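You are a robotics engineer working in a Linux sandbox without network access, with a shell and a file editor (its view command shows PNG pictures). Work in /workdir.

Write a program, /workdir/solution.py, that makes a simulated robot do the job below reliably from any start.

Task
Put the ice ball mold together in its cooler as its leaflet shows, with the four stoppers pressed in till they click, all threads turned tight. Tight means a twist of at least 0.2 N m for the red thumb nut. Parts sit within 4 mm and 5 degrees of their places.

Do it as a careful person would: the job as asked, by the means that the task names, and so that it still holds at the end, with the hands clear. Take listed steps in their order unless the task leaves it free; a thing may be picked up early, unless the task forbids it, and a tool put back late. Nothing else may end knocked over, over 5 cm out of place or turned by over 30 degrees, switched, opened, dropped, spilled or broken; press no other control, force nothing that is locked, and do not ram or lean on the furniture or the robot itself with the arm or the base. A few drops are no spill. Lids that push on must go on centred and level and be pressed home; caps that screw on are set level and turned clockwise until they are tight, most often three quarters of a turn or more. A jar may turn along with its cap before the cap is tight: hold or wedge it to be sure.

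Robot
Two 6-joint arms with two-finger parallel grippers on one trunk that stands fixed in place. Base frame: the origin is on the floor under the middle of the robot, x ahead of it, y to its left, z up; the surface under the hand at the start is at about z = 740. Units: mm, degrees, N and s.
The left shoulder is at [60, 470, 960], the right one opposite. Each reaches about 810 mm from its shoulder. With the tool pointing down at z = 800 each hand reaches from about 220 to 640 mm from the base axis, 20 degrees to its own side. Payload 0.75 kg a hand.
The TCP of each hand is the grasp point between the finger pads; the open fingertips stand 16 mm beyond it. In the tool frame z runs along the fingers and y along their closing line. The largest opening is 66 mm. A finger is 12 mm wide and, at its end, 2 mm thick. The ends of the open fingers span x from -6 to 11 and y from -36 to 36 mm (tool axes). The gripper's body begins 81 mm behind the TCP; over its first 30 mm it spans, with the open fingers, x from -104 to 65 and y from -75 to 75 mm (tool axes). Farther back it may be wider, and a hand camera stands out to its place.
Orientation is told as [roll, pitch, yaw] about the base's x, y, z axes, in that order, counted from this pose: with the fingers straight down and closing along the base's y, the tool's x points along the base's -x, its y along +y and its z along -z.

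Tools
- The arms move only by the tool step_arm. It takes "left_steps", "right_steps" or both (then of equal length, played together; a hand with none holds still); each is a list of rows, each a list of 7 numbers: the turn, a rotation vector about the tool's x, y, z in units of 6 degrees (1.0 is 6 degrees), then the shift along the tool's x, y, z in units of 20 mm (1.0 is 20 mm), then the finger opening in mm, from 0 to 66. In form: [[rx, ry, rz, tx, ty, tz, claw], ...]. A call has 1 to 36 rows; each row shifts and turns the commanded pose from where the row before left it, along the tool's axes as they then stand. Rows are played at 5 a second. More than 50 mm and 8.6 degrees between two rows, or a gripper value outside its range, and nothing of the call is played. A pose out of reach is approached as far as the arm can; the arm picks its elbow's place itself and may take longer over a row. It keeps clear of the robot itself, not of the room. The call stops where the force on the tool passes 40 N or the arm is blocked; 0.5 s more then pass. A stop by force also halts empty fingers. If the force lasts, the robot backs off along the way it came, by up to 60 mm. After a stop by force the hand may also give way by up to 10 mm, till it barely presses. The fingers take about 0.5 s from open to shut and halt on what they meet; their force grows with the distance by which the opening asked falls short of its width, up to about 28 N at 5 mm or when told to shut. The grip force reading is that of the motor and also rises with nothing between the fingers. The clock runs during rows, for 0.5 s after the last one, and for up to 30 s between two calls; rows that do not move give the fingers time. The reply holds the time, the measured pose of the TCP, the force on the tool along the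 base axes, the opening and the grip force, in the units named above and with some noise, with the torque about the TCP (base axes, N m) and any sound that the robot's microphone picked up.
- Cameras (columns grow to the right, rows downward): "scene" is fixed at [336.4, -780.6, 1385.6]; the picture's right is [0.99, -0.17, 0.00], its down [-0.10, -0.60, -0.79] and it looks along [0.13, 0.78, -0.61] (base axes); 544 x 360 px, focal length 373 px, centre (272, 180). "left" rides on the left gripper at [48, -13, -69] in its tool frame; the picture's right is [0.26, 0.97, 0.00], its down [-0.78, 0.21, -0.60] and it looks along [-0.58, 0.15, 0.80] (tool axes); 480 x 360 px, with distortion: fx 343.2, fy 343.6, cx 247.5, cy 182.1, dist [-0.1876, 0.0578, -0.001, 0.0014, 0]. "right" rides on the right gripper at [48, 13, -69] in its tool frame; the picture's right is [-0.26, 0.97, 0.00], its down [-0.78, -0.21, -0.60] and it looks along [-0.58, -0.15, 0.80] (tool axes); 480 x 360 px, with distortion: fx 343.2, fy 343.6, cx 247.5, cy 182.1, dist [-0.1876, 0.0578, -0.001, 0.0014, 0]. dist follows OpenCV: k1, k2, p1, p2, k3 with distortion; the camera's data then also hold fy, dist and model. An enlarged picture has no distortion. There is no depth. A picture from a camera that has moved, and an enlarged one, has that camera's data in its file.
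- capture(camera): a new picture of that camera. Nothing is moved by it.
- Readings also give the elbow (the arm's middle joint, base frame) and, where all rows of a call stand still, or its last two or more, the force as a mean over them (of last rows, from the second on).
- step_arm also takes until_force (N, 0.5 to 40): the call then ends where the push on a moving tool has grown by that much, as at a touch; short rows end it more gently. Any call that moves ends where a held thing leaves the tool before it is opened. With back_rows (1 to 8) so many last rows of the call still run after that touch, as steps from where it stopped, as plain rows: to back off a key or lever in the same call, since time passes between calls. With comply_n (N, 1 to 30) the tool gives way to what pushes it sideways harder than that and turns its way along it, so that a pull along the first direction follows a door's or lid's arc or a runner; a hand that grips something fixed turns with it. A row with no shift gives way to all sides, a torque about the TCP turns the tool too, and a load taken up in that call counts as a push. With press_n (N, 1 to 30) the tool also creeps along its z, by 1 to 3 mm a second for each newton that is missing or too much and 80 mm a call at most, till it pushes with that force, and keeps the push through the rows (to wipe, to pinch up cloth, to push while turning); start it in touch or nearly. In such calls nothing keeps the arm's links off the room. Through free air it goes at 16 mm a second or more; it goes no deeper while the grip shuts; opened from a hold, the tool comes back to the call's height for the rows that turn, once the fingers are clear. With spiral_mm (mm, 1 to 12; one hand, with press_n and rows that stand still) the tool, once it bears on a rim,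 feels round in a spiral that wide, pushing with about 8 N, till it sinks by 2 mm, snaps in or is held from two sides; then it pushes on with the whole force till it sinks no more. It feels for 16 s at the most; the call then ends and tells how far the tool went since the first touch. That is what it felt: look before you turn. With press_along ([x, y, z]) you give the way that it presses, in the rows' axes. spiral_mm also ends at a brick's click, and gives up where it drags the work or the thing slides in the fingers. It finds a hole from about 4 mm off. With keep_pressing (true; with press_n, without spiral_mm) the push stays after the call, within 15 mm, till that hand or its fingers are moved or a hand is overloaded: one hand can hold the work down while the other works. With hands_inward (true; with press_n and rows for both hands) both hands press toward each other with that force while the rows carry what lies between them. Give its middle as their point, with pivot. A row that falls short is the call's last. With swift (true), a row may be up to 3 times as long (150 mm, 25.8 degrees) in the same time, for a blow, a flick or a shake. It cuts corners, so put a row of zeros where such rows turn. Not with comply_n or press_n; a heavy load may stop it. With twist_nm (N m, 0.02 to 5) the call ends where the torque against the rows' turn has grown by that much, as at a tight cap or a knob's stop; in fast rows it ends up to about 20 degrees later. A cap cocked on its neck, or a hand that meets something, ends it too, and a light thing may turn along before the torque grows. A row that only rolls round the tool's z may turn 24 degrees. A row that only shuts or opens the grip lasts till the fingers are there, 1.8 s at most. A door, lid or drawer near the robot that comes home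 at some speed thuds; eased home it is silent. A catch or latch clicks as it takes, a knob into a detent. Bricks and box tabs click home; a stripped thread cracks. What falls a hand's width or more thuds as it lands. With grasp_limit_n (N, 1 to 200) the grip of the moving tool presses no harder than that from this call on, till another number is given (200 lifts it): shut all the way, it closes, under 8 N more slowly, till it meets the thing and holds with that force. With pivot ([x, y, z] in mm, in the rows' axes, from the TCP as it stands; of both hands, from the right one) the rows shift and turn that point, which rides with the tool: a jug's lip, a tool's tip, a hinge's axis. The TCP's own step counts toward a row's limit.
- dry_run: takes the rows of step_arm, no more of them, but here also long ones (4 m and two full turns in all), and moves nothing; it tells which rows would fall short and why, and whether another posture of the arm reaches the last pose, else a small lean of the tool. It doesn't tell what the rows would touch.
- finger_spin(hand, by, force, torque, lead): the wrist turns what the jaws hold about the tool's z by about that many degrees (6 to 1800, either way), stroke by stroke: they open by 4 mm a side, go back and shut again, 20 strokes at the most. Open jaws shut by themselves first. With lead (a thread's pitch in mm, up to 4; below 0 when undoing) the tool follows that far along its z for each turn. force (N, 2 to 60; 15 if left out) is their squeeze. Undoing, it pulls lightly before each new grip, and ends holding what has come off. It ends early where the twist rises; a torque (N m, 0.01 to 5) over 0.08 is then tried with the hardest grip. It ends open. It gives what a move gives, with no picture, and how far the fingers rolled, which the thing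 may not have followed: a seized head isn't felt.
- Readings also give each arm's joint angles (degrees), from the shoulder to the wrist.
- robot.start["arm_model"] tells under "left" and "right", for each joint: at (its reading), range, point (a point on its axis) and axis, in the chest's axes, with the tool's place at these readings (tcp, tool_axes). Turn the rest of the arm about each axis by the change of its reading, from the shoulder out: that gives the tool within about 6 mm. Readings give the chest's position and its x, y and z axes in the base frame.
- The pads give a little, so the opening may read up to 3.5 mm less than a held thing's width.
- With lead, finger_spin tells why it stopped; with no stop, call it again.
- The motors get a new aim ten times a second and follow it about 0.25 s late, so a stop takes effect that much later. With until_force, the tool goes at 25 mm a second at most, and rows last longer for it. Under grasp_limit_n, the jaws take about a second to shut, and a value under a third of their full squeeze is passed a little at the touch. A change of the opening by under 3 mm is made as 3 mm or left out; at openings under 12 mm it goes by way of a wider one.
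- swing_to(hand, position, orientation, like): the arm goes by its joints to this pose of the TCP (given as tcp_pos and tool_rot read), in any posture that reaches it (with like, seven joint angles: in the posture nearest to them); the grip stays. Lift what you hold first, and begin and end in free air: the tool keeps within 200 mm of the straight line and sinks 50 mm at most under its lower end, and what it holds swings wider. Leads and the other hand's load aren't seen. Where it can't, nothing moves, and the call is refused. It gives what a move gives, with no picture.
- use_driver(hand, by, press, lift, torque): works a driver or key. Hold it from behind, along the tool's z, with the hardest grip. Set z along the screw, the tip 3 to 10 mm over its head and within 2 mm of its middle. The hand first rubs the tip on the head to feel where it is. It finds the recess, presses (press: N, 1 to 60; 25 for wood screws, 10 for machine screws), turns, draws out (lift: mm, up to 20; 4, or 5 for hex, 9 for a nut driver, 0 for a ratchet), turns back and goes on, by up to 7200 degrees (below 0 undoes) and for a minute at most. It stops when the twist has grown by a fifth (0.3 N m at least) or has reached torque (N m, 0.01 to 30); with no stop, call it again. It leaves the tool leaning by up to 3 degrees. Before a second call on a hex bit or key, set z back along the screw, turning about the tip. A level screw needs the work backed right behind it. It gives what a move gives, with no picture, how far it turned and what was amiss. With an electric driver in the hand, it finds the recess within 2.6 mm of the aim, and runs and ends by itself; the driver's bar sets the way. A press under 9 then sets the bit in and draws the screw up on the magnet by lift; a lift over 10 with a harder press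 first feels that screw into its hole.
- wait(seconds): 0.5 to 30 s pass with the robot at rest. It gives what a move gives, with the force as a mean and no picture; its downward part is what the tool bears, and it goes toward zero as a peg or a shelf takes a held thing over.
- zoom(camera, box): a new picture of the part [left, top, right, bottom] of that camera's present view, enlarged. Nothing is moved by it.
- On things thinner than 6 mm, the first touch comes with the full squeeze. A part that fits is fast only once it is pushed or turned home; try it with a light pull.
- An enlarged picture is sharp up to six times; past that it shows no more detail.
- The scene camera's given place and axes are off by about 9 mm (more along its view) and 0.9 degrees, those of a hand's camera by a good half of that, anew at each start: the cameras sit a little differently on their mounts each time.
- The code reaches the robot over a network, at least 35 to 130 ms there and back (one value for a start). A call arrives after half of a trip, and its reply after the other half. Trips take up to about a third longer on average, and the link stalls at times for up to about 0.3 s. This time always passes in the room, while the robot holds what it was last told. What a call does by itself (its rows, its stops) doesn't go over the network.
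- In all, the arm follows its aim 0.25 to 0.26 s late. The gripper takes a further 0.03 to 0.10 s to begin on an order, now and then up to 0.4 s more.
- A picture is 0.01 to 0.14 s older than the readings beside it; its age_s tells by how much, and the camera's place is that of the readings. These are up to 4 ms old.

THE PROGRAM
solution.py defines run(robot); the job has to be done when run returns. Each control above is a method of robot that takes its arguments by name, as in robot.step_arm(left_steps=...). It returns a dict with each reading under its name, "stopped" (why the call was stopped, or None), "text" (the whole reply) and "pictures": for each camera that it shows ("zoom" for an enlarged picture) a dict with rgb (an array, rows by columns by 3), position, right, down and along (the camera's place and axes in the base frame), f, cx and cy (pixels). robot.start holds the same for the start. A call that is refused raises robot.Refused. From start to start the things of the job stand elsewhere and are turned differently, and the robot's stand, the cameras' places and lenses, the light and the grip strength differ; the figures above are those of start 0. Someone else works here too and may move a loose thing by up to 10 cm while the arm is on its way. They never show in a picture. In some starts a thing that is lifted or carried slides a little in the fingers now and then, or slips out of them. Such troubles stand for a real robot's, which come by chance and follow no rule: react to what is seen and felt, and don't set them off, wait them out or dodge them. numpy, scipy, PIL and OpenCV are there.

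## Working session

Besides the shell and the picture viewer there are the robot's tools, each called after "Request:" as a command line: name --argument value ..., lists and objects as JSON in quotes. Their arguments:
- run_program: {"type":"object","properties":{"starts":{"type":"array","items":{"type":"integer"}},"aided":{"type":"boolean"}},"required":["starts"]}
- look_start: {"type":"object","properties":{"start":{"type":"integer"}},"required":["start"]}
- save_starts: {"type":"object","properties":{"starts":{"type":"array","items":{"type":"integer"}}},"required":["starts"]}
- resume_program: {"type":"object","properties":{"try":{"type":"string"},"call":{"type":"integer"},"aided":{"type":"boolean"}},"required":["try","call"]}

Start 0 reads:
t: 0.0
left_tcp_pos: [363.0, 206.8, 1053.2]
left_tool_rot: [0.6, 0.6, -0.2]
left_ft_force: [0.8, -1.4, 0.5]
left_ft_torque: [0.05, 0.05, 0.01]
left_finger_gap: 66.1
left_grasp_force: 0.1
left_joint angles: [41.0, 8.8, 0.0, 80.2, 0.0, 92.0, 40.8]
left_elbow: [138.9, 401.0, 1247.0]
right_tcp_pos: [342.1, -82.7, 1021.1]
right_tool_rot: [-0.8, 0.6, 0.2]
right_ft_force: [0.5, 1.1, 0.5]
right_ft_torque: [-0.03, 0.01, 0.01]
right_finger_gap: 66.1
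right_grasp_force: 0.1
right_joint angles: [53.9, 25.6, 0.0, 61.4, 0.0, 94.0, 53.7]
right_elbow: [168.1, -321.9, 1205.1]
chest position: [-0.2, 0.1, 960.0]
chest axes: [[1.0, 0.0, 0.0], [0.0, 1.0, 0.0], [0.0, 0.0, 1.0]]
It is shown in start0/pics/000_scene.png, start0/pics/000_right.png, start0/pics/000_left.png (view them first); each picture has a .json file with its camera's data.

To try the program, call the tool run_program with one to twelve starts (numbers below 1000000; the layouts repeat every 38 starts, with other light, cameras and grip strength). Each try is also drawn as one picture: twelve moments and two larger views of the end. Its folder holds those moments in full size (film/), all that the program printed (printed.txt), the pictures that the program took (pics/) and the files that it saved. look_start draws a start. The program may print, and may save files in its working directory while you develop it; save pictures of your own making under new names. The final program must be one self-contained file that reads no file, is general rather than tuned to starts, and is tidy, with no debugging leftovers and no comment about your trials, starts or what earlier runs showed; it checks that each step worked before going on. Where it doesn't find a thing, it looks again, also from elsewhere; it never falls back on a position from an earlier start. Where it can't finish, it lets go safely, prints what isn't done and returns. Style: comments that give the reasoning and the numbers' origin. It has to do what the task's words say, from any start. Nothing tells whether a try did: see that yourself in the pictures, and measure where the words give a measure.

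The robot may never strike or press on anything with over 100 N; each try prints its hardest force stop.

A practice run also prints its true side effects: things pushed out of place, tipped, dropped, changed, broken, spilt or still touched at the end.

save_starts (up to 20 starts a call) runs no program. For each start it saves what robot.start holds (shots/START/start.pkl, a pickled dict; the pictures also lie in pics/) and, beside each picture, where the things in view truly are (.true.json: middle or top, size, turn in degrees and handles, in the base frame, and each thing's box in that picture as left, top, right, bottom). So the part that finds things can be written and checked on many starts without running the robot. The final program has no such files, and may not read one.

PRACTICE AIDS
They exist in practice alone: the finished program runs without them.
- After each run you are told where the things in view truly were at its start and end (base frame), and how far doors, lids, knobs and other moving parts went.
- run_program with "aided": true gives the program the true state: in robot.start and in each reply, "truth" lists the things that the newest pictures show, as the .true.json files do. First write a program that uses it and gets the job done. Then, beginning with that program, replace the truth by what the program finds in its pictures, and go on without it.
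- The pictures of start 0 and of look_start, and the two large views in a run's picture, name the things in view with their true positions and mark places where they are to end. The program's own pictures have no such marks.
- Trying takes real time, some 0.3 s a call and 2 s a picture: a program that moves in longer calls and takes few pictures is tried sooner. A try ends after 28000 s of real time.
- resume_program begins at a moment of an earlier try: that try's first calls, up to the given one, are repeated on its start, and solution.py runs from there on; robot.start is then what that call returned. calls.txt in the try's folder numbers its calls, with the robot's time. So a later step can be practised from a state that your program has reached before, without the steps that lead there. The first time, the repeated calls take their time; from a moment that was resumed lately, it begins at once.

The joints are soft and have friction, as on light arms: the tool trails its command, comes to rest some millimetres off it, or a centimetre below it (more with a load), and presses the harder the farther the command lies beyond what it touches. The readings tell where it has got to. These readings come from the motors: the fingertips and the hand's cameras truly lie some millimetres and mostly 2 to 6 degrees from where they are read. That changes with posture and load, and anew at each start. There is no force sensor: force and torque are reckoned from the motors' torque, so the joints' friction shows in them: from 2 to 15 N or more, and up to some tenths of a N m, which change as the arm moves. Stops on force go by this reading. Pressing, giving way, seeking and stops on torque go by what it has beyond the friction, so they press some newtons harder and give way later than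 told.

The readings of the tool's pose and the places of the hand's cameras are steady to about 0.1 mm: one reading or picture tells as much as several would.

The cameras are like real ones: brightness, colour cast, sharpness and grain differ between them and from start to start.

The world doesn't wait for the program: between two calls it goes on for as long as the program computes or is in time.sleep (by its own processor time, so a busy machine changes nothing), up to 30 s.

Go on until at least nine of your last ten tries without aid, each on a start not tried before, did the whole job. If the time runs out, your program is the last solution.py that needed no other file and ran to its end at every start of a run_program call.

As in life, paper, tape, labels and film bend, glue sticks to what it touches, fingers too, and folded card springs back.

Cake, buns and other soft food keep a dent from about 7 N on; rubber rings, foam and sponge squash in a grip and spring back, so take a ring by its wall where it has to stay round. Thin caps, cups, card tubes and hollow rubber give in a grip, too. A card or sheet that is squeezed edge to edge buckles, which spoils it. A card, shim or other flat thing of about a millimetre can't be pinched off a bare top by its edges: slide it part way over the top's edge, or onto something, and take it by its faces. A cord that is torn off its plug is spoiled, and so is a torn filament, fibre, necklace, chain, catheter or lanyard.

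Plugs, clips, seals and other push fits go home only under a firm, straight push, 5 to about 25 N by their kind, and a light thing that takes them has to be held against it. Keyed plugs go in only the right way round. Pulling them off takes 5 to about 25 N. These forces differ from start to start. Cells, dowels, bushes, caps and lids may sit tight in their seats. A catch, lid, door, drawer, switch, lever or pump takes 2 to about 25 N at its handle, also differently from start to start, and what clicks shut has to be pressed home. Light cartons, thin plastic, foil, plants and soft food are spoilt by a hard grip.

```bash
cd /workdir && ls -laR . | head -50 && cat start0/pics/*.json
```

```text
.:
total 16
drwxr-xr-x  4 agent agent 4096 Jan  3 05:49 .
drwxr-xr-x 22 root  root  4096 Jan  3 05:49 ..
drwxr-xr-x  2 agent agent 4096 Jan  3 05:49 pics
drwxr-xr-x  3 agent agent 4096 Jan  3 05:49 start0

./pics:
total 8
drwxr-xr-x 2 agent agent 4096 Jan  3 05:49 .
drwxr-xr-x 4 agent agent 4096 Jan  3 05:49 ..

./start0:
total 12
drwxr-xr-x 3 agent agent 4096 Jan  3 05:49 .
drwxr-xr-x 4 agent agent 4096 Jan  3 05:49 ..
drwxr-xr-x 2 agent agent 4096 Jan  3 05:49 pics

./start0/pics:
total 840
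drwxr-xr-x 2 agent agent   4096 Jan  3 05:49 .
drwxr-xr-x 3 agent agent   4096 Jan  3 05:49 ..
-rw-r--r-- 1 agent agent    273 Jan  1  1970 000_left.json
-rw-r--r-- 1 agent agent 272231 Jan  1  1970 000_left.png
-rw-r--r-- 1 agent agent    275 Jan  1  1970 000_right.json
-rw-r--r-- 1 agent agent 223539 Jan  1  1970 000_right.png
-rw-r--r-- 1 agent agent    195 Jan  1  1970 000_scene.json
-rw-r--r-- 1 agent agent 338709 Jan  1  1970 000_scene.png
{"position": [315.0, 193.7, 1123.7], "right": [-0.254, 0.9671, 0.0136], "down": [0.7825, 0.1972, 0.5906], "along": [0.5685, 0.1606, -0.8069], "f": 343.2, "cx": 247.5, "cy": 182.1, "fy": 343.6, "dist": [-0.1876, 0.0578, -0.001, 0.0014, 0], "model": "radial", "age_s": 0.089}{"position": [294.5, -69.6, 1091.4], "right": [0.252, 0.9676, -0.0153], "down": [0.7819, -0.1942, 0.5924], "along": [0.5703, -0.1612, -0.8055], "f": 343.2, "cx": 247.5, "cy": 182.1, "fy": 343.6, "dist": [-0.1876, 0.0578, -0.001, 0.0014, 0], "model": "radial", "age_s": 0.099}{"position": [336.4, -780.6, 1385.6], "right": [0.9856, -0.1692, 0.0], "down": [-0.103, -0.5998, -0.7935], "along": [0.1343, 0.782, -0.6086], "f": 372.6, "cx": 272.0, "cy": 180.0, "age_s": 0.115}
```

View /workdir/start0/pics/000_scene.png

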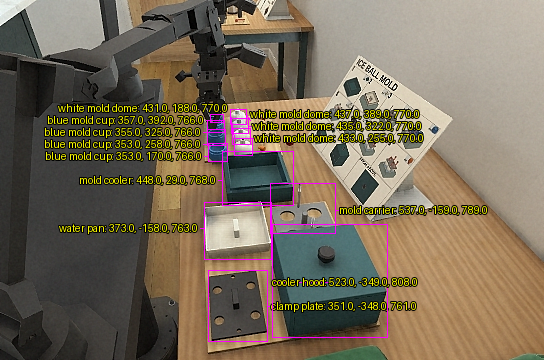

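View /workdir/start0/pics/000_right.png

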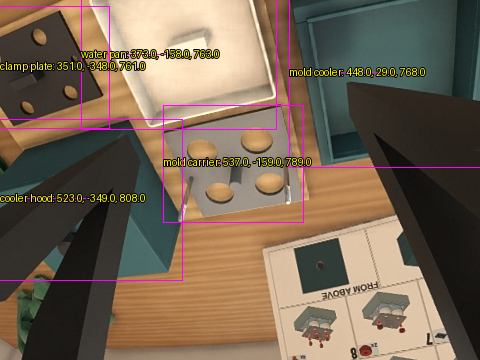

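View /workdir/start0/pics/000_left.png

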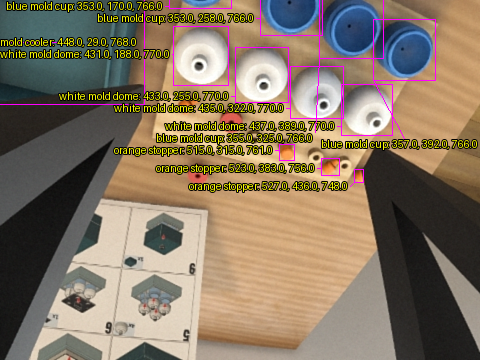

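Request:
save_starts --starts '[0,1,2,3,4,5,6,7,8,9,10,11,12,13,14,15,16,17,18,19]'

```text
shots/0: start.pkl, pics/000_scene.true.json, pics/000_right.true.json, pics/000_left.true.json
shots/1: start.pkl, pics/000_scene.true.json, pics/000_right.true.json, pics/000_left.true.json
shots/2: start.pkl, pics/000_scene.true.json, pics/000_right.true.json, pics/000_left.true.json
shots/3: start.pkl, pics/000_scene.true.json, pics/000_right.true.json, pics/000_left.true.json
shots/4: start.pkl, pics/000_scene.true.json, pics/000_right.true.json, pics/000_left.true.json
shots/5: start.pkl, pics/000_scene.true.json, pics/000_right.true.json, pics/000_left.true.json
shots/6: start.pkl, pics/000_scene.true.json, pics/000_right.true.json, pics/000_left.true.json
shots/7: start.pkl, pics/000_scene.true.json, pics/000_right.true.json, pics/000_left.true.json
shots/8: start.pkl, pics/000_scene.true.json, pics/000_right.true.json, pics/000_left.true.json
shots/9: start.pkl, pics/000_scene.true.json, pics/000_right.true.json, pics/000_left.true.json
shots/10: start.pkl, pics/000_scene.true.json, pics/000_right.true.json, pics/000_left.true.json
shots/11: start.pkl, pics/000_scene.true.json, pics/000_right.true.json, pics/000_left.true.json
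shots/12: start.pkl, pics/000_scene.true.json, pics/000_right.true.json, pics/000_left.true.json
shots/13: start.pkl, pics/000_scene.true.json, pics/000_right.true.json, pics/000_left.true.json
shots/14: start.pkl, pics/000_scene.true.json, pics/000_right.true.json, pics/000_left.true.json
shots/15: start.pkl, pics/000_scene.true.json, pics/000_right.true.json, pics/000_left.true.json
shots/16: start.pkl, pics/000_scene.true.json, pics/000_right.true.json, pics/000_left.true.json
shots/17: start.pkl, pics/000_scene.true.json, pics/000_right.true.json, pics/000_left.true.json
shots/18: start.pkl, pics/000_scene.true.json, pics/000_right.true.json, pics/000_left.true.json
shots/19: start.pkl, pics/000_scene.true.json, pics/000_right.true.json, pics/000_left.true.json
```

Request:
look_start --start 1

```text
t: 0.0
left_tcp_pos: [410.3, 299.3, 1056.0]
left_tool_rot: [0.4, 0.7, -0.1]
left_ft_force: [-0.4, -0.6, -0.1]
left_ft_torque: [-0.03, 0.01, -0.03]
left_finger_gap: 65.9
left_grasp_force: 0.1
left_joint angles: [26.0, 6.4, 0.0, 82.9, -0.1, 91.6, 25.8]
left_elbow: [143.0, 430.0, 1252.0]
right_tcp_pos: [351.9, -1.1, 961.3]
right_tool_rot: [-0.9, 0.5, 0.3]
right_ft_force: [-0.1, 0.0, 0.0]
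right_ft_torque: [0.0, -0.04, 0.0]
right_finger_gap: 65.9
right_grasp_force: 0.1
right_joint angles: [58.1, 46.4, 0.0, 36.5, 0.0, 98.2, 57.8]
right_elbow: [196.9, -250.9, 1124.1]
chest position: [0.1, 0.0, 959.9]
chest axes: [[1.0, 0.0, 0.0], [0.0, 1.0, 0.0], [0.0, 0.0, 1.0]]
pictures: runs/002_start1/pics/000_scene.png, runs/002_start1/pics/000_right.png, runs/002_start1/pics/000_left.png
```

Request:
save_starts --starts '[20,21,22,23,24,25,26,27,28,29,30,31,32,33,34,35,36,37,38,39]'

```text
shots/20: start.pkl, pics/000_scene.true.json, pics/000_right.true.json, pics/000_left.true.json
shots/21: start.pkl, pics/000_scene.true.json, pics/000_right.true.json, pics/000_left.true.json
shots/22: start.pkl, pics/000_scene.true.json, pics/000_right.true.json, pics/000_left.true.json
shots/23: start.pkl, pics/000_scene.true.json, pics/000_right.true.json, pics/000_left.true.json
shots/24: start.pkl, pics/000_scene.true.json, pics/000_right.true.json, pics/000_left.true.json
shots/25: start.pkl, pics/000_scene.true.json, pics/000_right.true.json, pics/000_left.true.json
shots/26: start.pkl, pics/000_scene.true.json, pics/000_right.true.json, pics/000_left.true.json
shots/27: start.pkl, pics/000_scene.true.json, pics/000_right.true.json, pics/000_left.true.json
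shots/28: start.pkl, pics/000_scene.true.json, pics/000_right.true.json, pics/000_left.true.json
shots/29: start.pkl, pics/000_scene.true.json, pics/000_right.true.json, pics/000_left.true.json
shots/30: start.pkl, pics/000_scene.true.json, pics/000_right.true.json, pics/000_left.true.json
shots/31: start.pkl, pics/000_scene.true.json, pics/000_right.true.json, pics/000_left.true.json
shots/32: start.pkl, pics/000_scene.true.json, pics/000_right.true.json, pics/000_left.true.json
shots/33: start.pkl, pics/000_scene.true.json, pics/000_right.true.json, pics/000_left.true.json
shots/34: start.pkl, pics/000_scene.true.json, pics/000_right.true.json, pics/000_left.true.json
shots/35: start.pkl, pics/000_scene.true.json, pics/000_right.true.json, pics/000_left.true.json
shots/36: start.pkl, pics/000_scene.true.json, pics/000_right.true.json, pics/000_left.true.json
shots/37: start.pkl, pics/000_scene.true.json, pics/000_right.true.json, pics/000_left.true.json
shots/38: start.pkl, pics/000_scene.true.json, pics/000_right.true.json, pics/000_left.true.json
shots/39: start.pkl, pics/000_scene.true.json, pics/000_right.true.json, pics/000_left.true.json
```

```bash
cd /workdir && ls shots/0 shots/0/pics && for f in shots/0/pics/*.true.json; do echo $f; python3 -m json.tool --compact $f; done; python3 -c "
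import pickle
d=pickle.load(open('shots/0/start.pkl','rb'))
for k,v in d.items():
    if k!='pictures': print(k, v)
    else:
        for c,p in v.items(): print(c,{a:(b if a!='rgb' else b.shape) for a,b in p.items()})
"; nproc; free -g; python3 --version; pip list 2>/dev/null
```

```text
shots/0:
pics
start.pkl

shots/0/pics:
000_left.json
000_left.png
000_left.true.json
000_right.json
000_right.png
000_right.true.json
000_scene.json
000_scene.png
000_scene.true.json
shots/0/pics/000_left.true.json
{"time_s":0.0,"things":[{"name":"mold cooler","centre":[448.0,29.0,768.0],"size":[170.0,170.0,56.0],"yaw":-91.0,"tilt":0,"foot_top_z":[740.0,796.0],"box":[-10,-18,144,104]},{"name":"water pan","centre":[373.0,-158.0,763.0],"size":[142.0,142.0,30.0],"yaw":-90.0,"tilt":0,"foot_top_z":[748.0,778.0]},{"name":"mold carrier","centre":[537.0,-159.0,789.0],"size":[142.0,142.0,82.0],"yaw":-90.0,"tilt":0,"foot_top_z":[748.0,830.0]},{"name":"blue mold cup","centre":[357.0,392.0,766.0],"size":[56.0,56.0,36.0],"yaw":-92.0,"tilt":0,"foot_top_z":[748.0,784.0],"box":[373,19,435,80]},{"name":"white mold dome","centre":[437.0,389.0,770.0],"size":[56.0,56.0,45.0],"yaw":-92.0,"tilt":0,"foot_top_z":[748.0,793.0],"box":[341,84,392,135]},{"name":"blue mold cup","centre":[355.0,325.0,766.0],"size":[56.0,56.0,36.0],"yaw":-92.0,"tilt":0,"foot_top_z":[748.0,784.0],"box":[319,-5,383,58]},{"name":"white mold dome","centre":[435.0,322.0,770.0],"size":[56.0,56.0,45.0],"yaw":-92.0,"tilt":0,"foot_top_z":[748.0,793.0],"box":[290,66,343,118]},{"name":"blue mold cup","centre":[353.0,258.0,766.0],"size":[56.0,56.0,36.0],"yaw":-92.0,"tilt":0,"foot_top_z":[748.0,784.0],"box":[260,-21,322,35]},{"name":"white mold dome","centre":[433.0,255.0,770.0],"size":[56.0,56.0,45.0],"yaw":-92.0,"tilt":0,"foot_top_z":[748.0,793.0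],"box":[235,47,288,102]},{"name":"blue mold cup","centre":[353.0,170.0,766.0],"size":[56.0,56.0,36.0],"yaw":1.0,"tilt":0,"foot_top_z":[748.0,784.0],"box":[169,-21,231,8]},{"name":"white mold dome","centre":[431.0,188.0,770.0],"size":[56.0,56.0,45.0],"yaw":-92.0,"tilt":0,"foot_top_z":[748.0,793.0],"box":[173,26,228,85]},{"name":"clamp plate","centre":[351.0,-348.0,761.0],"size":[140.0,100.0,26.0],"yaw":-90.0,"tilt":0,"foot_top_z":[748.0,774.0]},{"name":"cooler hood","centre":[523.0,-349.0,808.0],"size":[170.0,170.0,120.0],"yaw":-90.0,"tilt":0,"foot_top_z":[748.0,868.0]},{"name":"orange stopper","centre":[527.0,436.0,748.0],"size":[16.0,16.0,23.0],"yaw":74.0,"tilt":90,"foot_top_z":[737.0,759.0],"box":[354,169,363,182]},{"name":"orange stopper","centre":[523.0,383.0,756.0],"size":[16.0,16.0,23.0],"yaw":177.0,"tilt":90,"foot_top_z":[748.0,764.0],"box":[321,158,339,175]},{"name":"orange stopper","centre":[515.0,315.0,761.0],"size":[16.0,16.0,23.0],"yaw":-92.0,"tilt":0,"foot_top_z":[750.0,773.0],"box":[279,144,294,160]}]}
shots/0/pics/000_right.true.json
{"time_s":0.0,"things":[{"name":"mold cooler","centre":[448.0,29.0,768.0],"size":[170.0,170.0,56.0],"yaw":-91.0,"tilt":0,"foot_top_z":[740.0,796.0],"box":[289,-21,502,167]},{"name":"water pan","centre":[373.0,-158.0,763.0],"size":[142.0,142.0,30.0],"yaw":-90.0,"tilt":0,"foot_top_z":[748.0,778.0],"box":[81,-21,276,129]},{"name":"mold carrier","centre":[537.0,-159.0,789.0],"size":[142.0,142.0,82.0],"yaw":-90.0,"tilt":0,"foot_top_z":[748.0,830.0],"box":[163,105,303,222]},{"name":"blue mold cup","centre":[357.0,392.0,766.0],"size":[56.0,56.0,36.0],"yaw":-92.0,"tilt":0,"foot_top_z":[748.0,784.0]},{"name":"white mold dome","centre":[437.0,389.0,770.0],"size":[56.0,56.0,45.0],"yaw":-92.0,"tilt":0,"foot_top_z":[748.0,793.0]},{"name":"blue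 mold cup","centre":[355.0,325.0,766.0],"size":[56.0,56.0,36.0],"yaw":-92.0,"tilt":0,"foot_top_z":[748.0,784.0]},{"name":"white mold dome","centre":[435.0,322.0,770.0],"size":[56.0,56.0,45.0],"yaw":-92.0,"tilt":0,"foot_top_z":[748.0,793.0]},{"name":"blue mold cup","centre":[353.0,258.0,766.0],"size":[56.0,56.0,36.0],"yaw":-92.0,"tilt":0,"foot_top_z":[748.0,784.0]},{"name":"white mold dome","centre":[433.0,255.0,770.0],"size":[56.0,56.0,45.0],"yaw":-92.0,"tilt":0,"foot_top_z":[748.0,793.0]},{"name":"blue mold cup","centre":[353.0,170.0,766.0],"size":[56.0,56.0,36.0],"yaw":1.0,"tilt":0,"foot_top_z":[748.0,784.0]},{"name":"white mold dome","centre":[431.0,188.0,770.0],"size":[56.0,56.0,45.0],"yaw":-92.0,"tilt":0,"foot_top_z":[748.0,793.0]},{"name":"clamp plate","centre":[351.0,-348.0,761.0],"size":[140.0,100.0,26.0],"yaw":-90.0,"tilt":0,"foot_top_z":[748.0,774.0],"box":[-11,6,109,128]},{"name":"cooler hood","centre":[523.0,-349.0,808.0],"size":[170.0,170.0,120.0],"yaw":-90.0,"tilt":0,"foot_top_z":[748.0,868.0],"box":[-10,119,182,280]},{"name":"orange stopper","centre":[527.0,436.0,748.0],"size":[16.0,16.0,23.0],"yaw":74.0,"tilt":90,"foot_top_z":[737.0,759.0]},{"name":"orange stopper","centre":[523.0,383.0,756.0],"size":[16.0,16.0,23.0],"yaw":177.0,"tilt":90,"foot_top_z":[748.0,764.0]},{"name":"orange stopper","centre":[515.0,315.0,761.0],"size":[16.0,16.0,23.0],"yaw":-92.0,"tilt":0,"foot_top_z":[750.0,773.0]}]}
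shots/0/pics/000_scene.true.json
{"time_s":0.0,"things":[{"name":"mold cooler","centre":[448.0,29.0,768.0],"size":[170.0,170.0,56.0],"yaw":-91.0,"tilt":0,"foot_top_z":[740.0,796.0],"box":[222,151,293,205]},{"name":"water pan","centre":[373.0,-158.0,763.0],"size":[142.0,142.0,30.0],"yaw":-90.0,"tilt":0,"foot_top_z":[748.0,778.0],"box":[204,202,271,259]},{"name":"mold carrier","centre":[537.0,-159.0,789.0],"size":[142.0,142.0,82.0],"yaw":-90.0,"tilt":0,"foot_top_z":[748.0,830.0],"box":[270,183,335,233]},{"name":"blue mold cup","centre":[357.0,392.0,766.0],"size":[56.0,56.0,36.0],"yaw":-92.0,"tilt":0,"foot_top_z":[748.0,784.0],"box":[210,114,223,122]},{"name":"white mold dome","centre":[437.0,389.0,770.0],"size":[56.0,56.0,45.0],"yaw":-92.0,"tilt":0,"foot_top_z":[748.0,793.0],"box":[230,109,246,124]},{"name":"blue mold cup","centre":[355.0,325.0,766.0],"size":[56.0,56.0,36.0],"yaw":-92.0,"tilt":0,"foot_top_z":[748.0,784.0],"box":[207,120,224,132]},{"name":"white mold dome","centre":[435.0,322.0,770.0],"size":[56.0,56.0,45.0],"yaw":-92.0,"tilt":0,"foot_top_z":[748.0,793.0],"box":[231,118,248,133]},{"name":"blue mold cup","centre":[353.0,258.0,766.0],"size":[56.0,56.0,36.0],"yaw":-92.0,"tilt":0,"foot_top_z":[748.0,784.0],"box":[207,129,225,145]},{"name":"white mold dome","centre":[433.0,255.0,770.0],"size":[56.0,56.0,45.0],"yaw":-92.0,"tilt":0,"foot_top_z":[748.0,793.0],"box":[232,128,250,144]},{"name":"blue mold cup","centre":[353.0,170.0,766.0],"size":[56.0,56.0,36.0],"yaw":1.0,"tilt":0,"foot_top_z":[748.0,784.0],"box":[208,143,227,161]},{"name":"white mold dome","centre":[431.0,188.0,770.0],"size":[56.0,56.0,45.0],"yaw":-92.0,"tilt":0,"foot_top_z":[748.0,793.0],"box":[234,138,252,155]},{"name":"clamp plate","centre":[351.0,-348.0,761.0],"size":[140.0,100.0,26.0],"yaw":-90.0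,"tilt":0,"foot_top_z":[748.0,774.0],"box":[208,270,267,341]},{"name":"cooler hood","centre":[523.0,-349.0,808.0],"size":[170.0,170.0,120.0],"yaw":-90.0,"tilt":0,"foot_top_z":[748.0,868.0],"box":[272,224,387,337]},{"name":"orange stopper","centre":[527.0,436.0,748.0],"size":[16.0,16.0,23.0],"yaw":74.0,"tilt":90,"foot_top_z":[737.0,759.0]},{"name":"orange stopper","centre":[523.0,383.0,756.0],"size":[16.0,16.0,23.0],"yaw":177.0,"tilt":90,"foot_top_z":[748.0,764.0]},{"name":"orange stopper","centre":[515.0,315.0,761.0],"size":[16.0,16.0,23.0],"yaw":-92.0,"tilt":0,"foot_top_z":[750.0,773.0]}]}
stopped None
text t: 0.0
left_tcp_pos: [363.0, 206.8, 1053.2]
left_tool_rot: [0.6, 0.6, -0.2]
left_ft_force: [0.8, -1.4, 0.5]
left_ft_torque: [0.05, 0.05, 0.01]
left_finger_gap: 66.1
left_grasp_force: 0.1
left_joint angles: [41.0, 8.8, 0.0, 80.2, 0.0, 92.0, 40.8]
left_elbow: [138.9, 401.0, 1247.0]
right_tcp_pos: [342.1, -82.7, 1021.1]
right_tool_rot: [-0.8, 0.6, 0.2]
right_ft_force: [0.5, 1.1, 0.5]
right_ft_torque: [-0.03, 0.01, 0.01]
right_finger_gap: 66.1
right_grasp_force: 0.1
right_joint angles: [53.9, 25.6, 0.0, 61.4, 0.0, 94.0, 53.7]
right_elbow: [168.1, -321.9, 1205.1]
chest position: [-0.2, 0.1, 960.0]
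chest axes: [[1.0, 0.0, 0.0], [0.0, 1.0, 0.0], [0.0, 0.0, 1.0]]
t 0.0
left_tcp_pos [363.0, 206.8, 1053.2]
left_tool_rot [0.6, 0.6, -0.2]
left_ft_force [0.8, -1.4, 0.5]
left_ft_torque [0.05, 0.05, 0.01]
left_finger_gap 66.1
left_grasp_force 0.1
left_joint angles [41.0, 8.8, 0.0, 80.2, 0.0, 92.0, 40.8]
left_elbow [138.9, 401.0, 1247.0]
right_tcp_pos [342.1, -82.7, 1021.1]
right_tool_rot [-0.8, 0.6, 0.2]
right_ft_force [0.5, 1.1, 0.5]
right_ft_torque [-0.03, 0.01, 0.01]
right_finger_gap 66.1
right_grasp_force 0.1
right_joint angles [53.9, 25.6, 0.0, 61.4, 0.0, 94.0, 53.7]
right_elbow [168.1, -321.9, 1205.1]
chest position [-0.2, 0.1, 960.0]
chest axes [[1.0, 0.0, 0.0], [0.0, 1.0, 0.0], [0.0, 0.0, 1.0]]
scene {'position': array([ 336.4, -780.6, 1385.6]), 'right': array([ 0.9856, -0.1692,  0.    ]), 'down': array([-0.103 , -0.5998, -0.7935]), 'along': array([ 0.1343,  0.782 , -0.6086]), 'f': 372.6, 'cx': 272.0, 'cy': 180.0, 'age_s': 0.115, 'rgb': (360, 544, 3)}
right {'position': array([ 294.5,  -69.6, 1091.4]), 'right': array([ 0.252 ,  0.9676, -0.0153]), 'down': array([ 0.7819, -0.1942,  0.5924]), 'along': array([ 0.5703, -0.1612, -0.8055]), 'f': 343.2, 'cx': 247.5, 'cy': 182.1, 'fy': 343.6, 'dist': array([-0.1876,  0.0578, -0.001 ,  0.0014,  0.    ]), 'model': 'radial', 'age_s': 0.099, 'rgb': (360, 480, 3)}
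left {'position': array([ 315. ,  193.7, 1123.7]), 'right': array([-0.254 ,  0.9671,  0.0136]), 'down': array([0.7825, 0.1972, 0.5906]), 'along': array([ 0.5685,  0.1606, -0.8069]), 'f': 343.2, 'cx': 247.5, 'cy': 182.1, 'fy': 343.6, 'dist': array([-0.1876,  0.0578, -0.001 ,  0.0014,  0.    ]), 'model': 'radial', 'age_s': 0.089, 'rgb': (360, 480, 3)}
arm_model {'left': {'at': [41.0, 8.75, 0.0, 80.19, -0.03, 91.97, 40.8], 'range': [[-175.0, 175.0], [-104.0, 70.0], [0.0, 0.0], [2.0, 178.0], [-175.0, 175.0], [-105.0, 126.0], [-175.0, 175.0]], 'point': [[60.0, 470.0, -48.0], [60.0, 470.0, 0.0], [60.0, 470.0, 0.0], [138.9, 401.4, 287.4], [289.8, 270.2, 291.1], [365.2, 204.6, 293.0], [364.0, 205.8, 188.2]], 'axis': [[0.0, 0.0, -1.0], [0.6561, 0.7547, 0.0], [0.0, 0.0, 0.0], [0.6561, 0.7547, 0.0], [-0.7546, 0.656, -0.0184], [0.6561, 0.7547, 0.0004], [0.0118, -0.0108, 0.9999]], 'slides': [False, False, False, False, False, False, False], 'tcp': [363.0, 206.8, 93.2], 'tool_axes': [[-0.9999, 0.0027, 0.011], [0.0028, 0.9999, 0.0108], [-0.011, 0.0108, -0.9999]]}, 'right': {'at': [53.93, 25.55, 0.0, 61.41, 0.01, 94.04, 53.67], 'range': [[-175.0, 175.0], [-104.0, 70.0], [0.0, 0.0], [2.0, 178.0], [-175.0, 175.0], [-105.0, 126.0], [-175.0, 175.0]], 'point': [[60.0, -470.0, -48.1], [60.0, -470.0, 0.0], [60.0, -470.0, 0.0], [167.8, -322.0, 245.0], [285.4, -160.6, 255.6], [344.2, -79.9, 260.9], [343.1, -81.3, 156.1]], 'axis': [[0.0, 0.0, 1.0], [-0.8083, 0.5888, 0.0], [0.0, 0.0, 0.0], [-0.8083, 0.5888, 0.0], [0.588, 0.8071, 0.053], [-0.8083, 0.5888, 0.0001], [-0.0104, -0.0141, -0.9998]], 'slides': [False, False, False, False, False, False, False], 'tcp': [342.2, -82.7, 61.2], 'tool_axes': [[-0.9999, -0.0036, 0.0097], [-0.0037, 0.9999, -0.0141], [-0.0096, -0.0141, -0.9999]]}}
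2
               total        used        free      shared  buff/cache   available
Mem:               3           0           3           0           0           3
Swap:              0           0           0
Python 3.13.15
```

View /workdir/runs/002_start1/pics/000_scene.png

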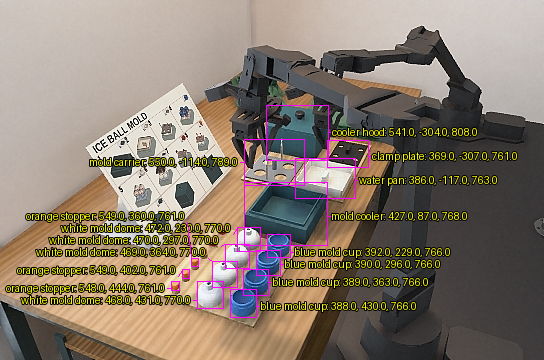

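```bash
cd /workdir && mkdir -p dev/v && python3 -c "
import cv2, numpy as np, scipy
print(cv2.__version__, np.__version__, scipy.__version__)
for k in range(4):
    ims=[]
    for s in range(k*12,min(40,k*12+12)):
        im=cv2.imread(f'shots/{s}/pics/000_scene.png')
        cv2.putText(im,str(s),(5,25),0,0.9,(0,255,255),2)
        ims.append(im)
    while len(ims)%3: ims.append(np.zeros_like(ims[0]))
    cv2.imwrite(f'dev/v/sheet{k}.png',np.vstack([np.hstack(ims[i:i+3]) for i in range(0,len(ims),3)]))
"
python3 -c "
import json
for s in range(40):
    d=json.load(open(f'/workdir/shots/{s}/pics/000_scene.true.json'))
    print(s, len(d['things']), json.load(open(f'/workdir/shots/{s}/pics/000_scene.json'))['position'])
    print('   ', '; '.join(f\"{t['name'].split()[-1]} {t['centre'][0]:.0f},{t['centre'][1]:.0f},{t['centre'][2]:.0f} y{t['yaw']:.0f}\"+(f' T{t[\"tilt\"]}' if t['tilt'] else '') for t in d['things']))
"
```

```text
4.12.0 2.3.5 1.16.1
0 16 [336.4, -780.6, 1385.6]
    cooler 448,29,768 y-91; pan 373,-158,763 y-90; carrier 537,-159,789 y-90; cup 357,392,766 y-92; dome 437,389,770 y-92; cup 355,325,766 y-92; dome 435,322,770 y-92; cup 353,258,766 y-92; dome 433,255,770 y-92; cup 353,170,766 y1; dome 431,188,770 y-92; plate 351,-348,761 y-90; hood 523,-349,808 y-90; stopper 527,436,748 y74 T90; stopper 523,383,756 y177 T90; stopper 515,315,761 y-92
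1 16 [38.9, 1062.4, 1550.6]
    cooler 427,87,768 y-89; pan 386,-117,763 y-89; carrier 550,-114,789 y-89; cup 388,430,766 y-89; dome 468,431,770 y-89; cup 389,363,766 y-89; dome 469,364,770 y-89; cup 390,296,766 y-89; dome 470,297,770 y-89; cup 392,229,766 y-89; dome 472,230,770 y-89; plate 369,-307,761 y-89; hood 541,-304,808 y-89; stopper 548,444,761 y-89; stopper 549,402,761 y-89; stopper 549,360,761 y-89
2 16 [-41.3, 653.1, 1860.3]
    cooler 499,33,768 y168; pan 473,-175,763 y-90; carrier 637,-175,789 y-90; cup 475,390,766 y-90; dome 555,390,770 y-90; cup 475,323,766 y-90; dome 555,323,770 y-90; cup 475,256,766 y-90; dome 555,256,770 y-90; cup 475,189,766 y-90; dome 555,189,770 y-90; plate 447,-328,761 y7; hood 625,-365,808 y-90; stopper 656,413,756 y-131 T90; stopper 618,369,756 y72 T90; stopper 605,266,756 y120 T90
3 16 [140.5, -975.4, 1790.4]
    cooler 582,-66,768 y-91; pan 434,-266,763 y-90; carrier 598,-267,789 y-90; cup 425,290,766 y-90; dome 505,290,770 y-90; cup 425,223,766 y-90; dome 505,223,770 y-90; cup 425,156,766 y-90; dome 505,156,770 y-90; cup 425,89,766 y-90; dome 505,89,770 y-90; plate 378,-440,761 y-65; hood 585,-457,808 y-90; stopper 570,370,748 y-72 T90; stopper 557,259,756 y-100 T90; stopper 623,76,756 y148 T90
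4 16 [263.3, 784.8, 1912.7]
    cooler 527,16,768 y-89; pan 475,-173,763 y-90; carrier 639,-172,789 y-90; cup 452,375,766 y-88; dome 532,378,770 y-88; cup 454,308,766 y-88; dome 534,311,770 y-88; cup 457,241,766 y-88; dome 537,244,770 y-88; cup 460,174,766 y-88; dome 540,177,770 y-88; plate 456,-363,761 y-90; hood 628,-362,808 y-90; stopper 637,445,748 y91 T90; stopper 613,352,761 y-88; stopper 583,335,756 y107 T90
5 16 [-68.4, 1028.0, 1525.2]
    cooler 517,89,768 y-5; pan 361,-114,763 y-87; carrier 524,-104,789 y-87; cup 357,435,766 y-91; dome 437,434,770 y-91; cup 356,368,766 y-91; dome 436,367,770 y-91; cup 356,301,766 y-91; dome 436,300,770 y-91; cup 338,203,766 y-131; dome 435,233,770 y-91; plate 335,-277,761 y162; hood 523,-294,808 y-87; stopper 528,460,756 y-72 T90; stopper 530,388,756 y169 T90; stopper 537,312,756 y-102 T90
6 16 [-308.4, 935.0, 1325.9]
    cooler 544,95,768 y-92; pan 434,-102,763 y-91; carrier 598,-105,789 y-91; cup 425,440,766 y-90; dome 505,440,770 y-90; cup 425,373,766 y-90; dome 505,373,770 y-90; cup 425,306,766 y-90; dome 505,306,770 y-90; cup 425,239,766 y-90; dome 505,239,770 y-90; plate 392,-286,761 y-80; hood 583,-294,808 y-91; stopper 556,450,756 y-165 T90; stopper 585,410,761 y-90; stopper 585,368,761 y-90
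7 16 [102.9, 842.0, 1828.0]
    cooler 531,29,768 y170; pan 382,-170,763 y-90; carrier 546,-170,789 y-90; cup 369,389,766 y-93; dome 449,385,770 y-93; cup 366,322,766 y-93; dome 446,318,770 y-93; cup 370,235,766 y173; dome 443,252,770 y-93; cup 348,144,763 y-45 T24; dome 440,185,770 y-93; plate 361,-360,761 y-90; hood 533,-360,808 y-90; stopper 574,426,748 y-162 T90; stopper 528,352,761 y-93; stopper 511,302,756 y-87 T90
8 16 [121.0, 495.8, 1552.4]
    cooler 461,-64,768 y-92; pan 377,-256,763 y-92; carrier 537,-275,789 y-90; cup 386,292,766 y-93; dome 466,288,770 y-93; cup 383,225,766 y-93; dome 463,221,770 y-93; cup 380,158,766 y-93; dome 460,154,770 y-93; cup 377,91,766 y-93; dome 457,87,770 y-93; plate 353,-465,761 y-90; hood 525,-465,808 y-90; stopper 546,296,761 y-93; stopper 544,254,761 y-93; stopper 542,213,761 y-93
9 16 [-68.7, 749.9, 1780.1]
    cooler 505,30,768 y-90; pan 385,-166,763 y-69; carrier 576,-182,789 y-102; cup 425,390,766 y-90; dome 505,390,770 y-90; cup 425,323,766 y-90; dome 505,323,770 y-90; cup 425,256,766 y-90; dome 505,256,770 y-90; cup 418,160,766 y-88; dome 505,189,770 y-90; plate 403,-365,761 y-90; hood 575,-365,808 y-90; stopper 560,426,756 y180 T89; stopper 585,360,761 y-90; stopper 600,308,756 y173 T90
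10 16 [126.9, 108.6, 1800.4]
    cooler 468,35,768 y-89; pan 383,-156,763 y-91; carrier 547,-159,789 y-91; cup 356,383,766 y-93; dome 436,378,770 y-93; cup 352,316,766 y-93; dome 432,312,770 y-93; cup 349,249,766 y-93; dome 428,245,770 y-93; cup 345,182,766 y-93; dome 425,178,770 y-93; plate 351,-303,761 y10; hood 531,-349,808 y-91; stopper 505,440,748 y-119 T90; stopper 514,344,761 y-93; stopper 512,302,761 y-93
11 16 [14.6, 785.5, 1878.8]
    cooler 464,93,768 y-7; pan 388,-121,763 y-89; carrier 552,-118,789 y-89; cup 375,440,766 y-90; dome 455,440,770 y-90; cup 375,373,766 y-90; dome 455,373,770 y-90; cup 375,306,766 y-90; dome 455,306,770 y-90; cup 375,239,766 y-90; dome 455,239,770 y-90; plate 372,-312,761 y-89; hood 544,-308,808 y-89; stopper 535,452,761 y-90; stopper 535,410,761 y-90; stopper 535,368,761 y-90
12 16 [-116.7, 1345.5, 1800.0]
    cooler 469,77,768 y-87; pan 405,-115,763 y-89; carrier 569,-111,789 y-89; cup 418,440,766 y-92; dome 498,437,770 y-92; cup 416,373,766 y-92; dome 496,370,770 y-92; cup 414,306,766 y-92; dome 494,303,770 y-92; cup 412,239,766 y-92; dome 492,236,770 y-92; plate 390,-306,761 y-89; hood 562,-301,808 y-89; stopper 556,455,756 y147 T90; stopper 568,427,756 y-81 T90; stopper 545,373,756 y164 T90
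13 16 [399.2, 783.2, 1502.2]
    cooler 629,82,768 y12; pan 479,-120,763 y-89; carrier 643,-118,789 y-89; cup 475,440,766 y-90; dome 555,440,770 y-90; cup 475,373,766 y-90; dome 555,373,770 y-90; cup 475,306,766 y-90; dome 555,306,770 y-90; cup 475,239,766 y-90; dome 555,239,770 y-90; plate 441,-298,761 y-169; hood 617,-291,808 y-89; stopper 603,513,748 y-51 T90; stopper 608,240,756 y68 T90; stopper 635,368,761 y-90
14 16 [228.1, 577.4, 1647.6]
    cooler 455,-20,768 y-90; pan 358,-208,763 y-88; carrier 532,-206,789 y102; cup 375,340,766 y-90; dome 455,340,770 y-90; cup 375,273,766 y-90; dome 455,273,770 y-90; cup 375,206,766 y-90; dome 455,206,770 y-90; cup 342,115,766 y-109; dome 471,109,770 y96; plate 343,-398,761 y-88; hood 515,-393,808 y-88; stopper 573,446,748 y92 T90; stopper 535,310,761 y-90; stopper 511,275,756 y174 T90
15 16 [198.0, 467.8, 1583.6]
    cooler 557,-73,768 y-91; pan 378,-285,763 y170; carrier 551,-252,789 y-179; cup 425,290,766 y-90; dome 505,290,770 y-90; cup 425,223,766 y-90; dome 505,223,770 y-90; cup 425,156,766 y-90; dome 505,156,770 y-90; cup 396,69,766 y-30; dome 505,89,770 y-90; plate 403,-465,761 y-90; hood 575,-465,808 y-90; stopper 567,326,756 y-136 T89; stopper 585,260,761 y-90; stopper 585,218,761 y-90
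16 16 [-19.6, 770.4, 1776.1]
    cooler 500,-35,768 y-90; pan 362,-221,763 y-91; carrier 526,-223,789 y-91; cup 375,340,766 y-90; dome 455,340,770 y-90; cup 375,273,766 y-90; dome 455,273,770 y-90; cup 375,206,766 y-90; dome 455,206,770 y-90; cup 375,139,766 y-90; dome 455,139,770 y-90; plate 340,-411,761 y-91; hood 512,-413,808 y-91; stopper 535,352,761 y-90; stopper 535,310,761 y-90; stopper 535,268,761 y-90
17 16 [70.0, 1294.0, 1880.9]
    cooler 412,-18,768 y4; pan 345,-215,763 y-84; carrier 524,-220,789 y-89; cup 365,336,766 y-91; dome 445,334,770 y-91; cup 363,269,766 y-91; dome 443,267,770 y-91; cup 362,202,766 y-91; dome 442,200,770 y-91; cup 361,135,766 y-91; dome 441,133,770 y-91; plate 343,-413,761 y-89; hood 515,-410,808 y-89; stopper 513,363,756 y-171 T90; stopper 495,310,756 y-18 T90; stopper 532,323,756 y131 T90
18 16 [-148.2, 737.6, 1900.9]
    cooler 443,139,768 y-102; pan 352,-60,763 y-90; carrier 516,-58,789 y-90; cup 375,490,766 y-90; dome 455,490,770 y-90; cup 375,423,766 y-90; dome 455,423,770 y-90; cup 375,356,766 y-90; dome 455,356,770 y-90; cup 375,289,766 y-90; dome 455,289,770 y-90; plate 333,-250,761 y-90; hood 505,-249,808 y-90; stopper 574,556,748 y-132 T90; stopper 535,460,761 y-90; stopper 535,418,761 y-90
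19 16 [285.2, -769.8, 1431.6]
    cooler 407,32,768 y168; pan 343,-181,763 y-77; carrier 546,-165,789 y-90; cup 375,390,766 y-90; dome 455,390,770 y-90; cup 375,323,766 y-90; dome 455,323,770 y-90; cup 375,256,766 y-90; dome 455,256,770 y-90; cup 375,189,766 y-90; dome 455,189,770 y-90; plate 363,-356,761 y-90; hood 535,-355,808 y-90; stopper 518,417,756 y-156 T90; stopper 506,367,756 y-157 T90; stopper 536,297,756 y-130 T90
20 16 [-170.2, 907.1, 1535.1]
    cooler 523,42,768 y89; pan 402,-153,763 y95; carrier 608,-144,789 y-88; cup 425,390,766 y-90; dome 505,390,770 y-90; cup 425,323,766 y-90; dome 505,323,770 y-90; cup 425,256,766 y-90; dome 505,256,770 y-90; cup 425,189,766 y-90; dome 505,189,770 y-90; plate 405,-350,761 y-168; hood 605,-334,808 y-88; stopper 593,424,756 y44 T90; stopper 585,360,761 y-90; stopper 585,318,761 y-90
21 16 [204.6, 510.8, 1631.4]
    cooler 441,-12,768 y-91; pan 346,-212,763 y-89; carrier 510,-208,789 y-89; cup 377,342,766 y-91; dome 457,340,770 y-91; cup 376,275,766 y-91; dome 456,273,770 y-91; cup 374,208,766 y-91; dome 454,206,770 y-91; cup 373,141,766 y-91; dome 453,139,770 y-91; plate 330,-402,761 y-89; hood 502,-398,808 y-89; stopper 575,365,756 y135 T92; stopper 537,308,761 y-91; stopper 511,261,756 y-109 T90
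22 16 [153.4, 719.0, 1368.8]
    cooler 521,36,768 y-92; pan 416,-155,763 y99; carrier 595,-167,789 y-90; cup 413,385,766 y-89; dome 493,386,770 y-89; cup 414,318,766 y-89; dome 494,319,770 y-89; cup 415,251,766 y-89; dome 495,252,770 y-89; cup 416,184,766 y-89; dome 496,185,770 y-89; plate 401,-308,761 y-179; hood 582,-357,808 y-90; stopper 592,407,756 y127 T90; stopper 573,357,761 y-89; stopper 590,320,756 y129 T90
23 16 [381.3, 733.3, 1515.0]
    cooler 526,31,768 y167; pan 423,-175,763 y-90; carrier 587,-175,789 y-90; cup 425,390,766 y-90; dome 505,390,770 y-90; cup 425,323,766 y-90; dome 505,323,770 y-90; cup 425,256,766 y-90; dome 505,256,770 y-90; cup 425,189,766 y-90; dome 505,189,770 y-90; plate 403,-365,761 y-90; hood 575,-365,808 y-90; stopper 583,421,756 y75 T90; stopper 585,360,761 y-90; stopper 593,297,756 y143 T90
24 16 [275.3, 806.5, 1454.3]
    cooler 542,146,768 y-92; pan 429,-59,763 y-92; carrier 602,-44,789 y-82; cup 425,490,766 y-90; dome 505,490,770 y-90; cup 425,423,766 y-90; dome 505,423,770 y-90; cup 425,356,766 y-90; dome 505,356,770 y-90; cup 425,289,766 y-90; dome 505,289,770 y-90; plate 404,-248,761 y-92; hood 576,-253,808 y-92; stopper 603,505,756 y93 T90; stopper 585,460,761 y-90; stopper 602,401,756 y96 T90
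25 16 [60.0, -251.7, 1707.0]
    cooler 452,124,768 y-100; pan 431,-70,763 y-90; carrier 595,-70,789 y-90; cup 406,482,766 y-85; dome 486,489,770 y-85; cup 411,416,766 y-85; dome 491,422,770 y-85; cup 417,349,766 y-85; dome 497,355,770 y-85; cup 422,282,766 y-85; dome 502,289,770 y-85; plate 372,-252,761 y87; hood 584,-260,808 y-90; stopper 590,370,756 y-31 T90; stopper 554,408,756 y-132 T90; stopper 582,293,756 y157 T90
26 16 [18.6, 711.3, 1388.3]
    cooler 552,118,768 y176; pan 423,-75,763 y-90; carrier 587,-75,789 y-90; cup 425,490,766 y-90; dome 505,490,770 y-90; cup 425,423,766 y-90; dome 505,423,770 y-90; cup 425,356,766 y-90; dome 505,356,770 y-90; cup 404,273,766 y107; dome 505,289,770 y-90; plate 394,-240,761 y-178; hood 575,-265,808 y-90; stopper 585,502,761 y-90; stopper 585,460,761 y-90; stopper 585,418,761 y-90
27 16 [-15.1, 875.8, 1706.3]
    cooler 474,33,768 y-92; pan 403,-158,763 y-80; carrier 598,-167,789 y-89; cup 420,385,766 y-86; dome 500,389,770 y-86; cup 424,318,766 y-86; dome 504,323,770 y-86; cup 428,251,766 y-86; dome 508,256,770 y-86; cup 432,184,766 y-86; dome 512,189,770 y-86; plate 371,-344,761 y89; hood 588,-357,808 y-89; stopper 579,406,761 y-86; stopper 571,269,756 y115 T90; stopper 559,316,756 y139 T90
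28 16 [285.5, 722.1, 1386.5]
    cooler 550,-14,768 y84; pan 415,-208,763 y-91; carrier 579,-212,789 y-91; cup 425,340,766 y-90; dome 505,340,770 y-90; cup 425,273,766 y-90; dome 505,273,770 y-90; cup 425,206,766 y-90; dome 505,206,770 y-90; cup 425,139,766 y-90; dome 505,139,770 y-90; plate 391,-398,761 y-91; hood 563,-401,808 y-91; stopper 578,375,756 y156 T89; stopper 563,315,756 y-133 T90; stopper 558,278,756 y-90 T90
29 16 [194.3, 801.9, 1912.9]
    cooler 448,21,768 y-84; pan 423,-175,763 y-90; carrier 587,-175,789 y-90; cup 412,378,766 y-87; dome 492,382,770 y-87; cup 415,311,766 y-87; dome 495,315,770 y-87; cup 419,244,766 y-87; dome 499,248,770 y-87; cup 422,177,766 y-87; dome 502,182,770 y-87; plate 360,-345,761 y105; hood 575,-365,808 y-90; stopper 623,444,748 y47 T90; stopper 573,357,761 y-87; stopper 566,170,756 y-98 T90
30 16 [285.8, 791.0, 1468.3]
    cooler 463,82,768 y-103; pan 415,-119,763 y-90; carrier 579,-119,789 y-90; cup 425,440,766 y-90; dome 505,440,770 y-90; cup 425,373,766 y-90; dome 505,373,770 y-90; cup 425,306,766 y-90; dome 505,306,770 y-90; cup 425,239,766 y-90; dome 505,239,770 y-90; plate 395,-309,761 y-90; hood 567,-309,808 y-90; stopper 635,478,748 y109 T90; stopper 585,410,761 y-90; stopper 637,192,748 y-60 T90
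31 16 [203.0, 779.6, 1493.1]
    cooler 592,110,768 y5; pan 394,-41,763 y-158; carrier 587,-75,789 y-90; cup 425,490,766 y-90; dome 505,490,770 y-90; cup 425,423,766 y-90; dome 505,423,770 y-90; cup 425,356,766 y-90; dome 505,356,770 y-90; cup 392,270,766 y-65; dome 517,242,768 y-102 T13; plate 403,-265,761 y-90; hood 575,-265,808 y-90; stopper 637,529,748 y-57 T90; stopper 585,460,761 y-90; stopper 585,418,761 y-90
32 16 [-119.3, 767.4, 1773.1]
    cooler 455,30,768 y-90; pan 347,-160,763 y-90; carrier 511,-160,789 y-90; cup 375,390,766 y-90; dome 455,390,770 y-90; cup 375,323,766 y-90; dome 455,323,770 y-90; cup 375,256,766 y-90; dome 455,256,770 y-90; cup 361,165,766 y-23; dome 473,157,770 y88; plate 330,-318,761 y2; hood 499,-350,808 y-90; stopper 516,426,756 y161 T89; stopper 535,360,761 y-90; stopper 535,318,761 y-90
33 16 [245.2, -835.5, 1371.7]
    cooler 505,-70,768 y-90; pan 406,-253,763 y-90; carrier 570,-252,789 y-90; cup 425,290,766 y-90; dome 505,290,770 y-90; cup 425,223,766 y-90; dome 505,223,770 y-90; cup 425,156,766 y-90; dome 505,156,770 y-90; cup 425,89,766 y-90; dome 505,89,770 y-90; plate 388,-444,761 y-90; hood 560,-442,808 y-90; stopper 561,318,756 y-156 T90; stopper 585,260,761 y-90; stopper 585,218,761 y-90
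34 16 [82.5, -34.4, 1777.3]
    cooler 473,-28,768 y-87; pan 343,-248,763 y88; carrier 563,-216,789 y-91; cup 365,339,766 y-90; dome 445,338,770 y-90; cup 365,272,766 y-90; dome 445,271,770 y-90; cup 365,205,766 y-90; dome 445,204,770 y-90; cup 365,138,766 y-90; dome 445,137,770 y-90; plate 376,-404,761 y-91; hood 548,-406,808 y-91; stopper 526,350,761 y-90; stopper 525,308,761 y-90; stopper 525,266,761 y-90
35 16 [289.5, -829.5, 1416.9]
    cooler 405,-16,768 y-98; pan 373,-225,763 y-90; carrier 537,-225,789 y-90; cup 375,340,766 y-90; dome 455,340,770 y-90; cup 375,273,766 y-90; dome 455,273,770 y-90; cup 375,206,766 y-90; dome 455,206,770 y-90; cup 375,139,766 y-90; dome 455,139,770 y-90; plate 353,-415,761 y-90; hood 525,-415,808 y-90; stopper 535,310,761 y-90; stopper 535,268,761 y-90; stopper 584,103,748 y68 T90
36 16 [93.4, 866.1, 1726.3]
    cooler 508,-36,768 y88; pan 384,-227,763 y-172; carrier 587,-225,789 y-90; cup 425,340,766 y-90; dome 505,340,770 y-90; cup 425,273,766 y-90; dome 505,273,770 y-90; cup 425,206,766 y-90; dome 505,206,770 y-90; cup 425,139,766 y-90; dome 505,139,770 y-90; plate 403,-415,761 y-90; hood 575,-415,808 y-90; stopper 602,384,748 y-2 T90; stopper 585,310,761 y-90; stopper 585,268,761 y-90
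37 16 [-68.4, 793.0, 1778.8]
    cooler 440,-25,768 y-175; pan 376,-227,763 y-11; carrier 577,-217,789 y-89; cup 425,340,766 y-90; dome 505,340,770 y-90; cup 425,273,766 y-90; dome 505,273,770 y-90; cup 425,206,766 y-90; dome 505,206,770 y-90; cup 425,139,766 y-90; dome 505,139,770 y-90; plate 396,-411,761 y-89; hood 568,-407,808 y-89; stopper 577,422,748 y-83 T90; stopper 566,325,756 y118 T90; stopper 604,278,756 y154 T90
38 16 [315.6, -738.6, 1446.9]
    cooler 448,29,768 y-91; pan 373,-158,763 y-90; carrier 537,-159,789 y-90; dome 437,389,770 y-92; cup 355,325,766 y-92; dome 435,322,770 y-92; cup 353,258,766 y-92; dome 433,255,770 y-92; cup 353,170,766 y1; dome 431,188,770 y-92; plate 351,-348,761 y-90; hood 523,-349,808 y-90; stopper 527,436,748 y74 T90; stopper 523,383,756 y177 T90; stopper 515,315,761 y-92; stopper 489,188,756 y144 T90
39 16 [236.3, 719.7, 1504.4]
    cooler 427,87,768 y-89; pan 386,-117,763 y-89; carrier 550,-113,789 y-89; cup 388,430,766 y-89; dome 468,431,770 y-89; cup 389,363,766 y-89; dome 469,364,770 y-89; cup 390,296,766 y-89; dome 470,297,770 y-89; cup 391,229,766 y-89; dome 471,230,770 y-89; plate 369,-307,761 y-89; hood 541,-304,808 y-89; stopper 548,445,761 y-89; stopper 548,403,761 y-89; stopper 549,361,761 y-89
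```

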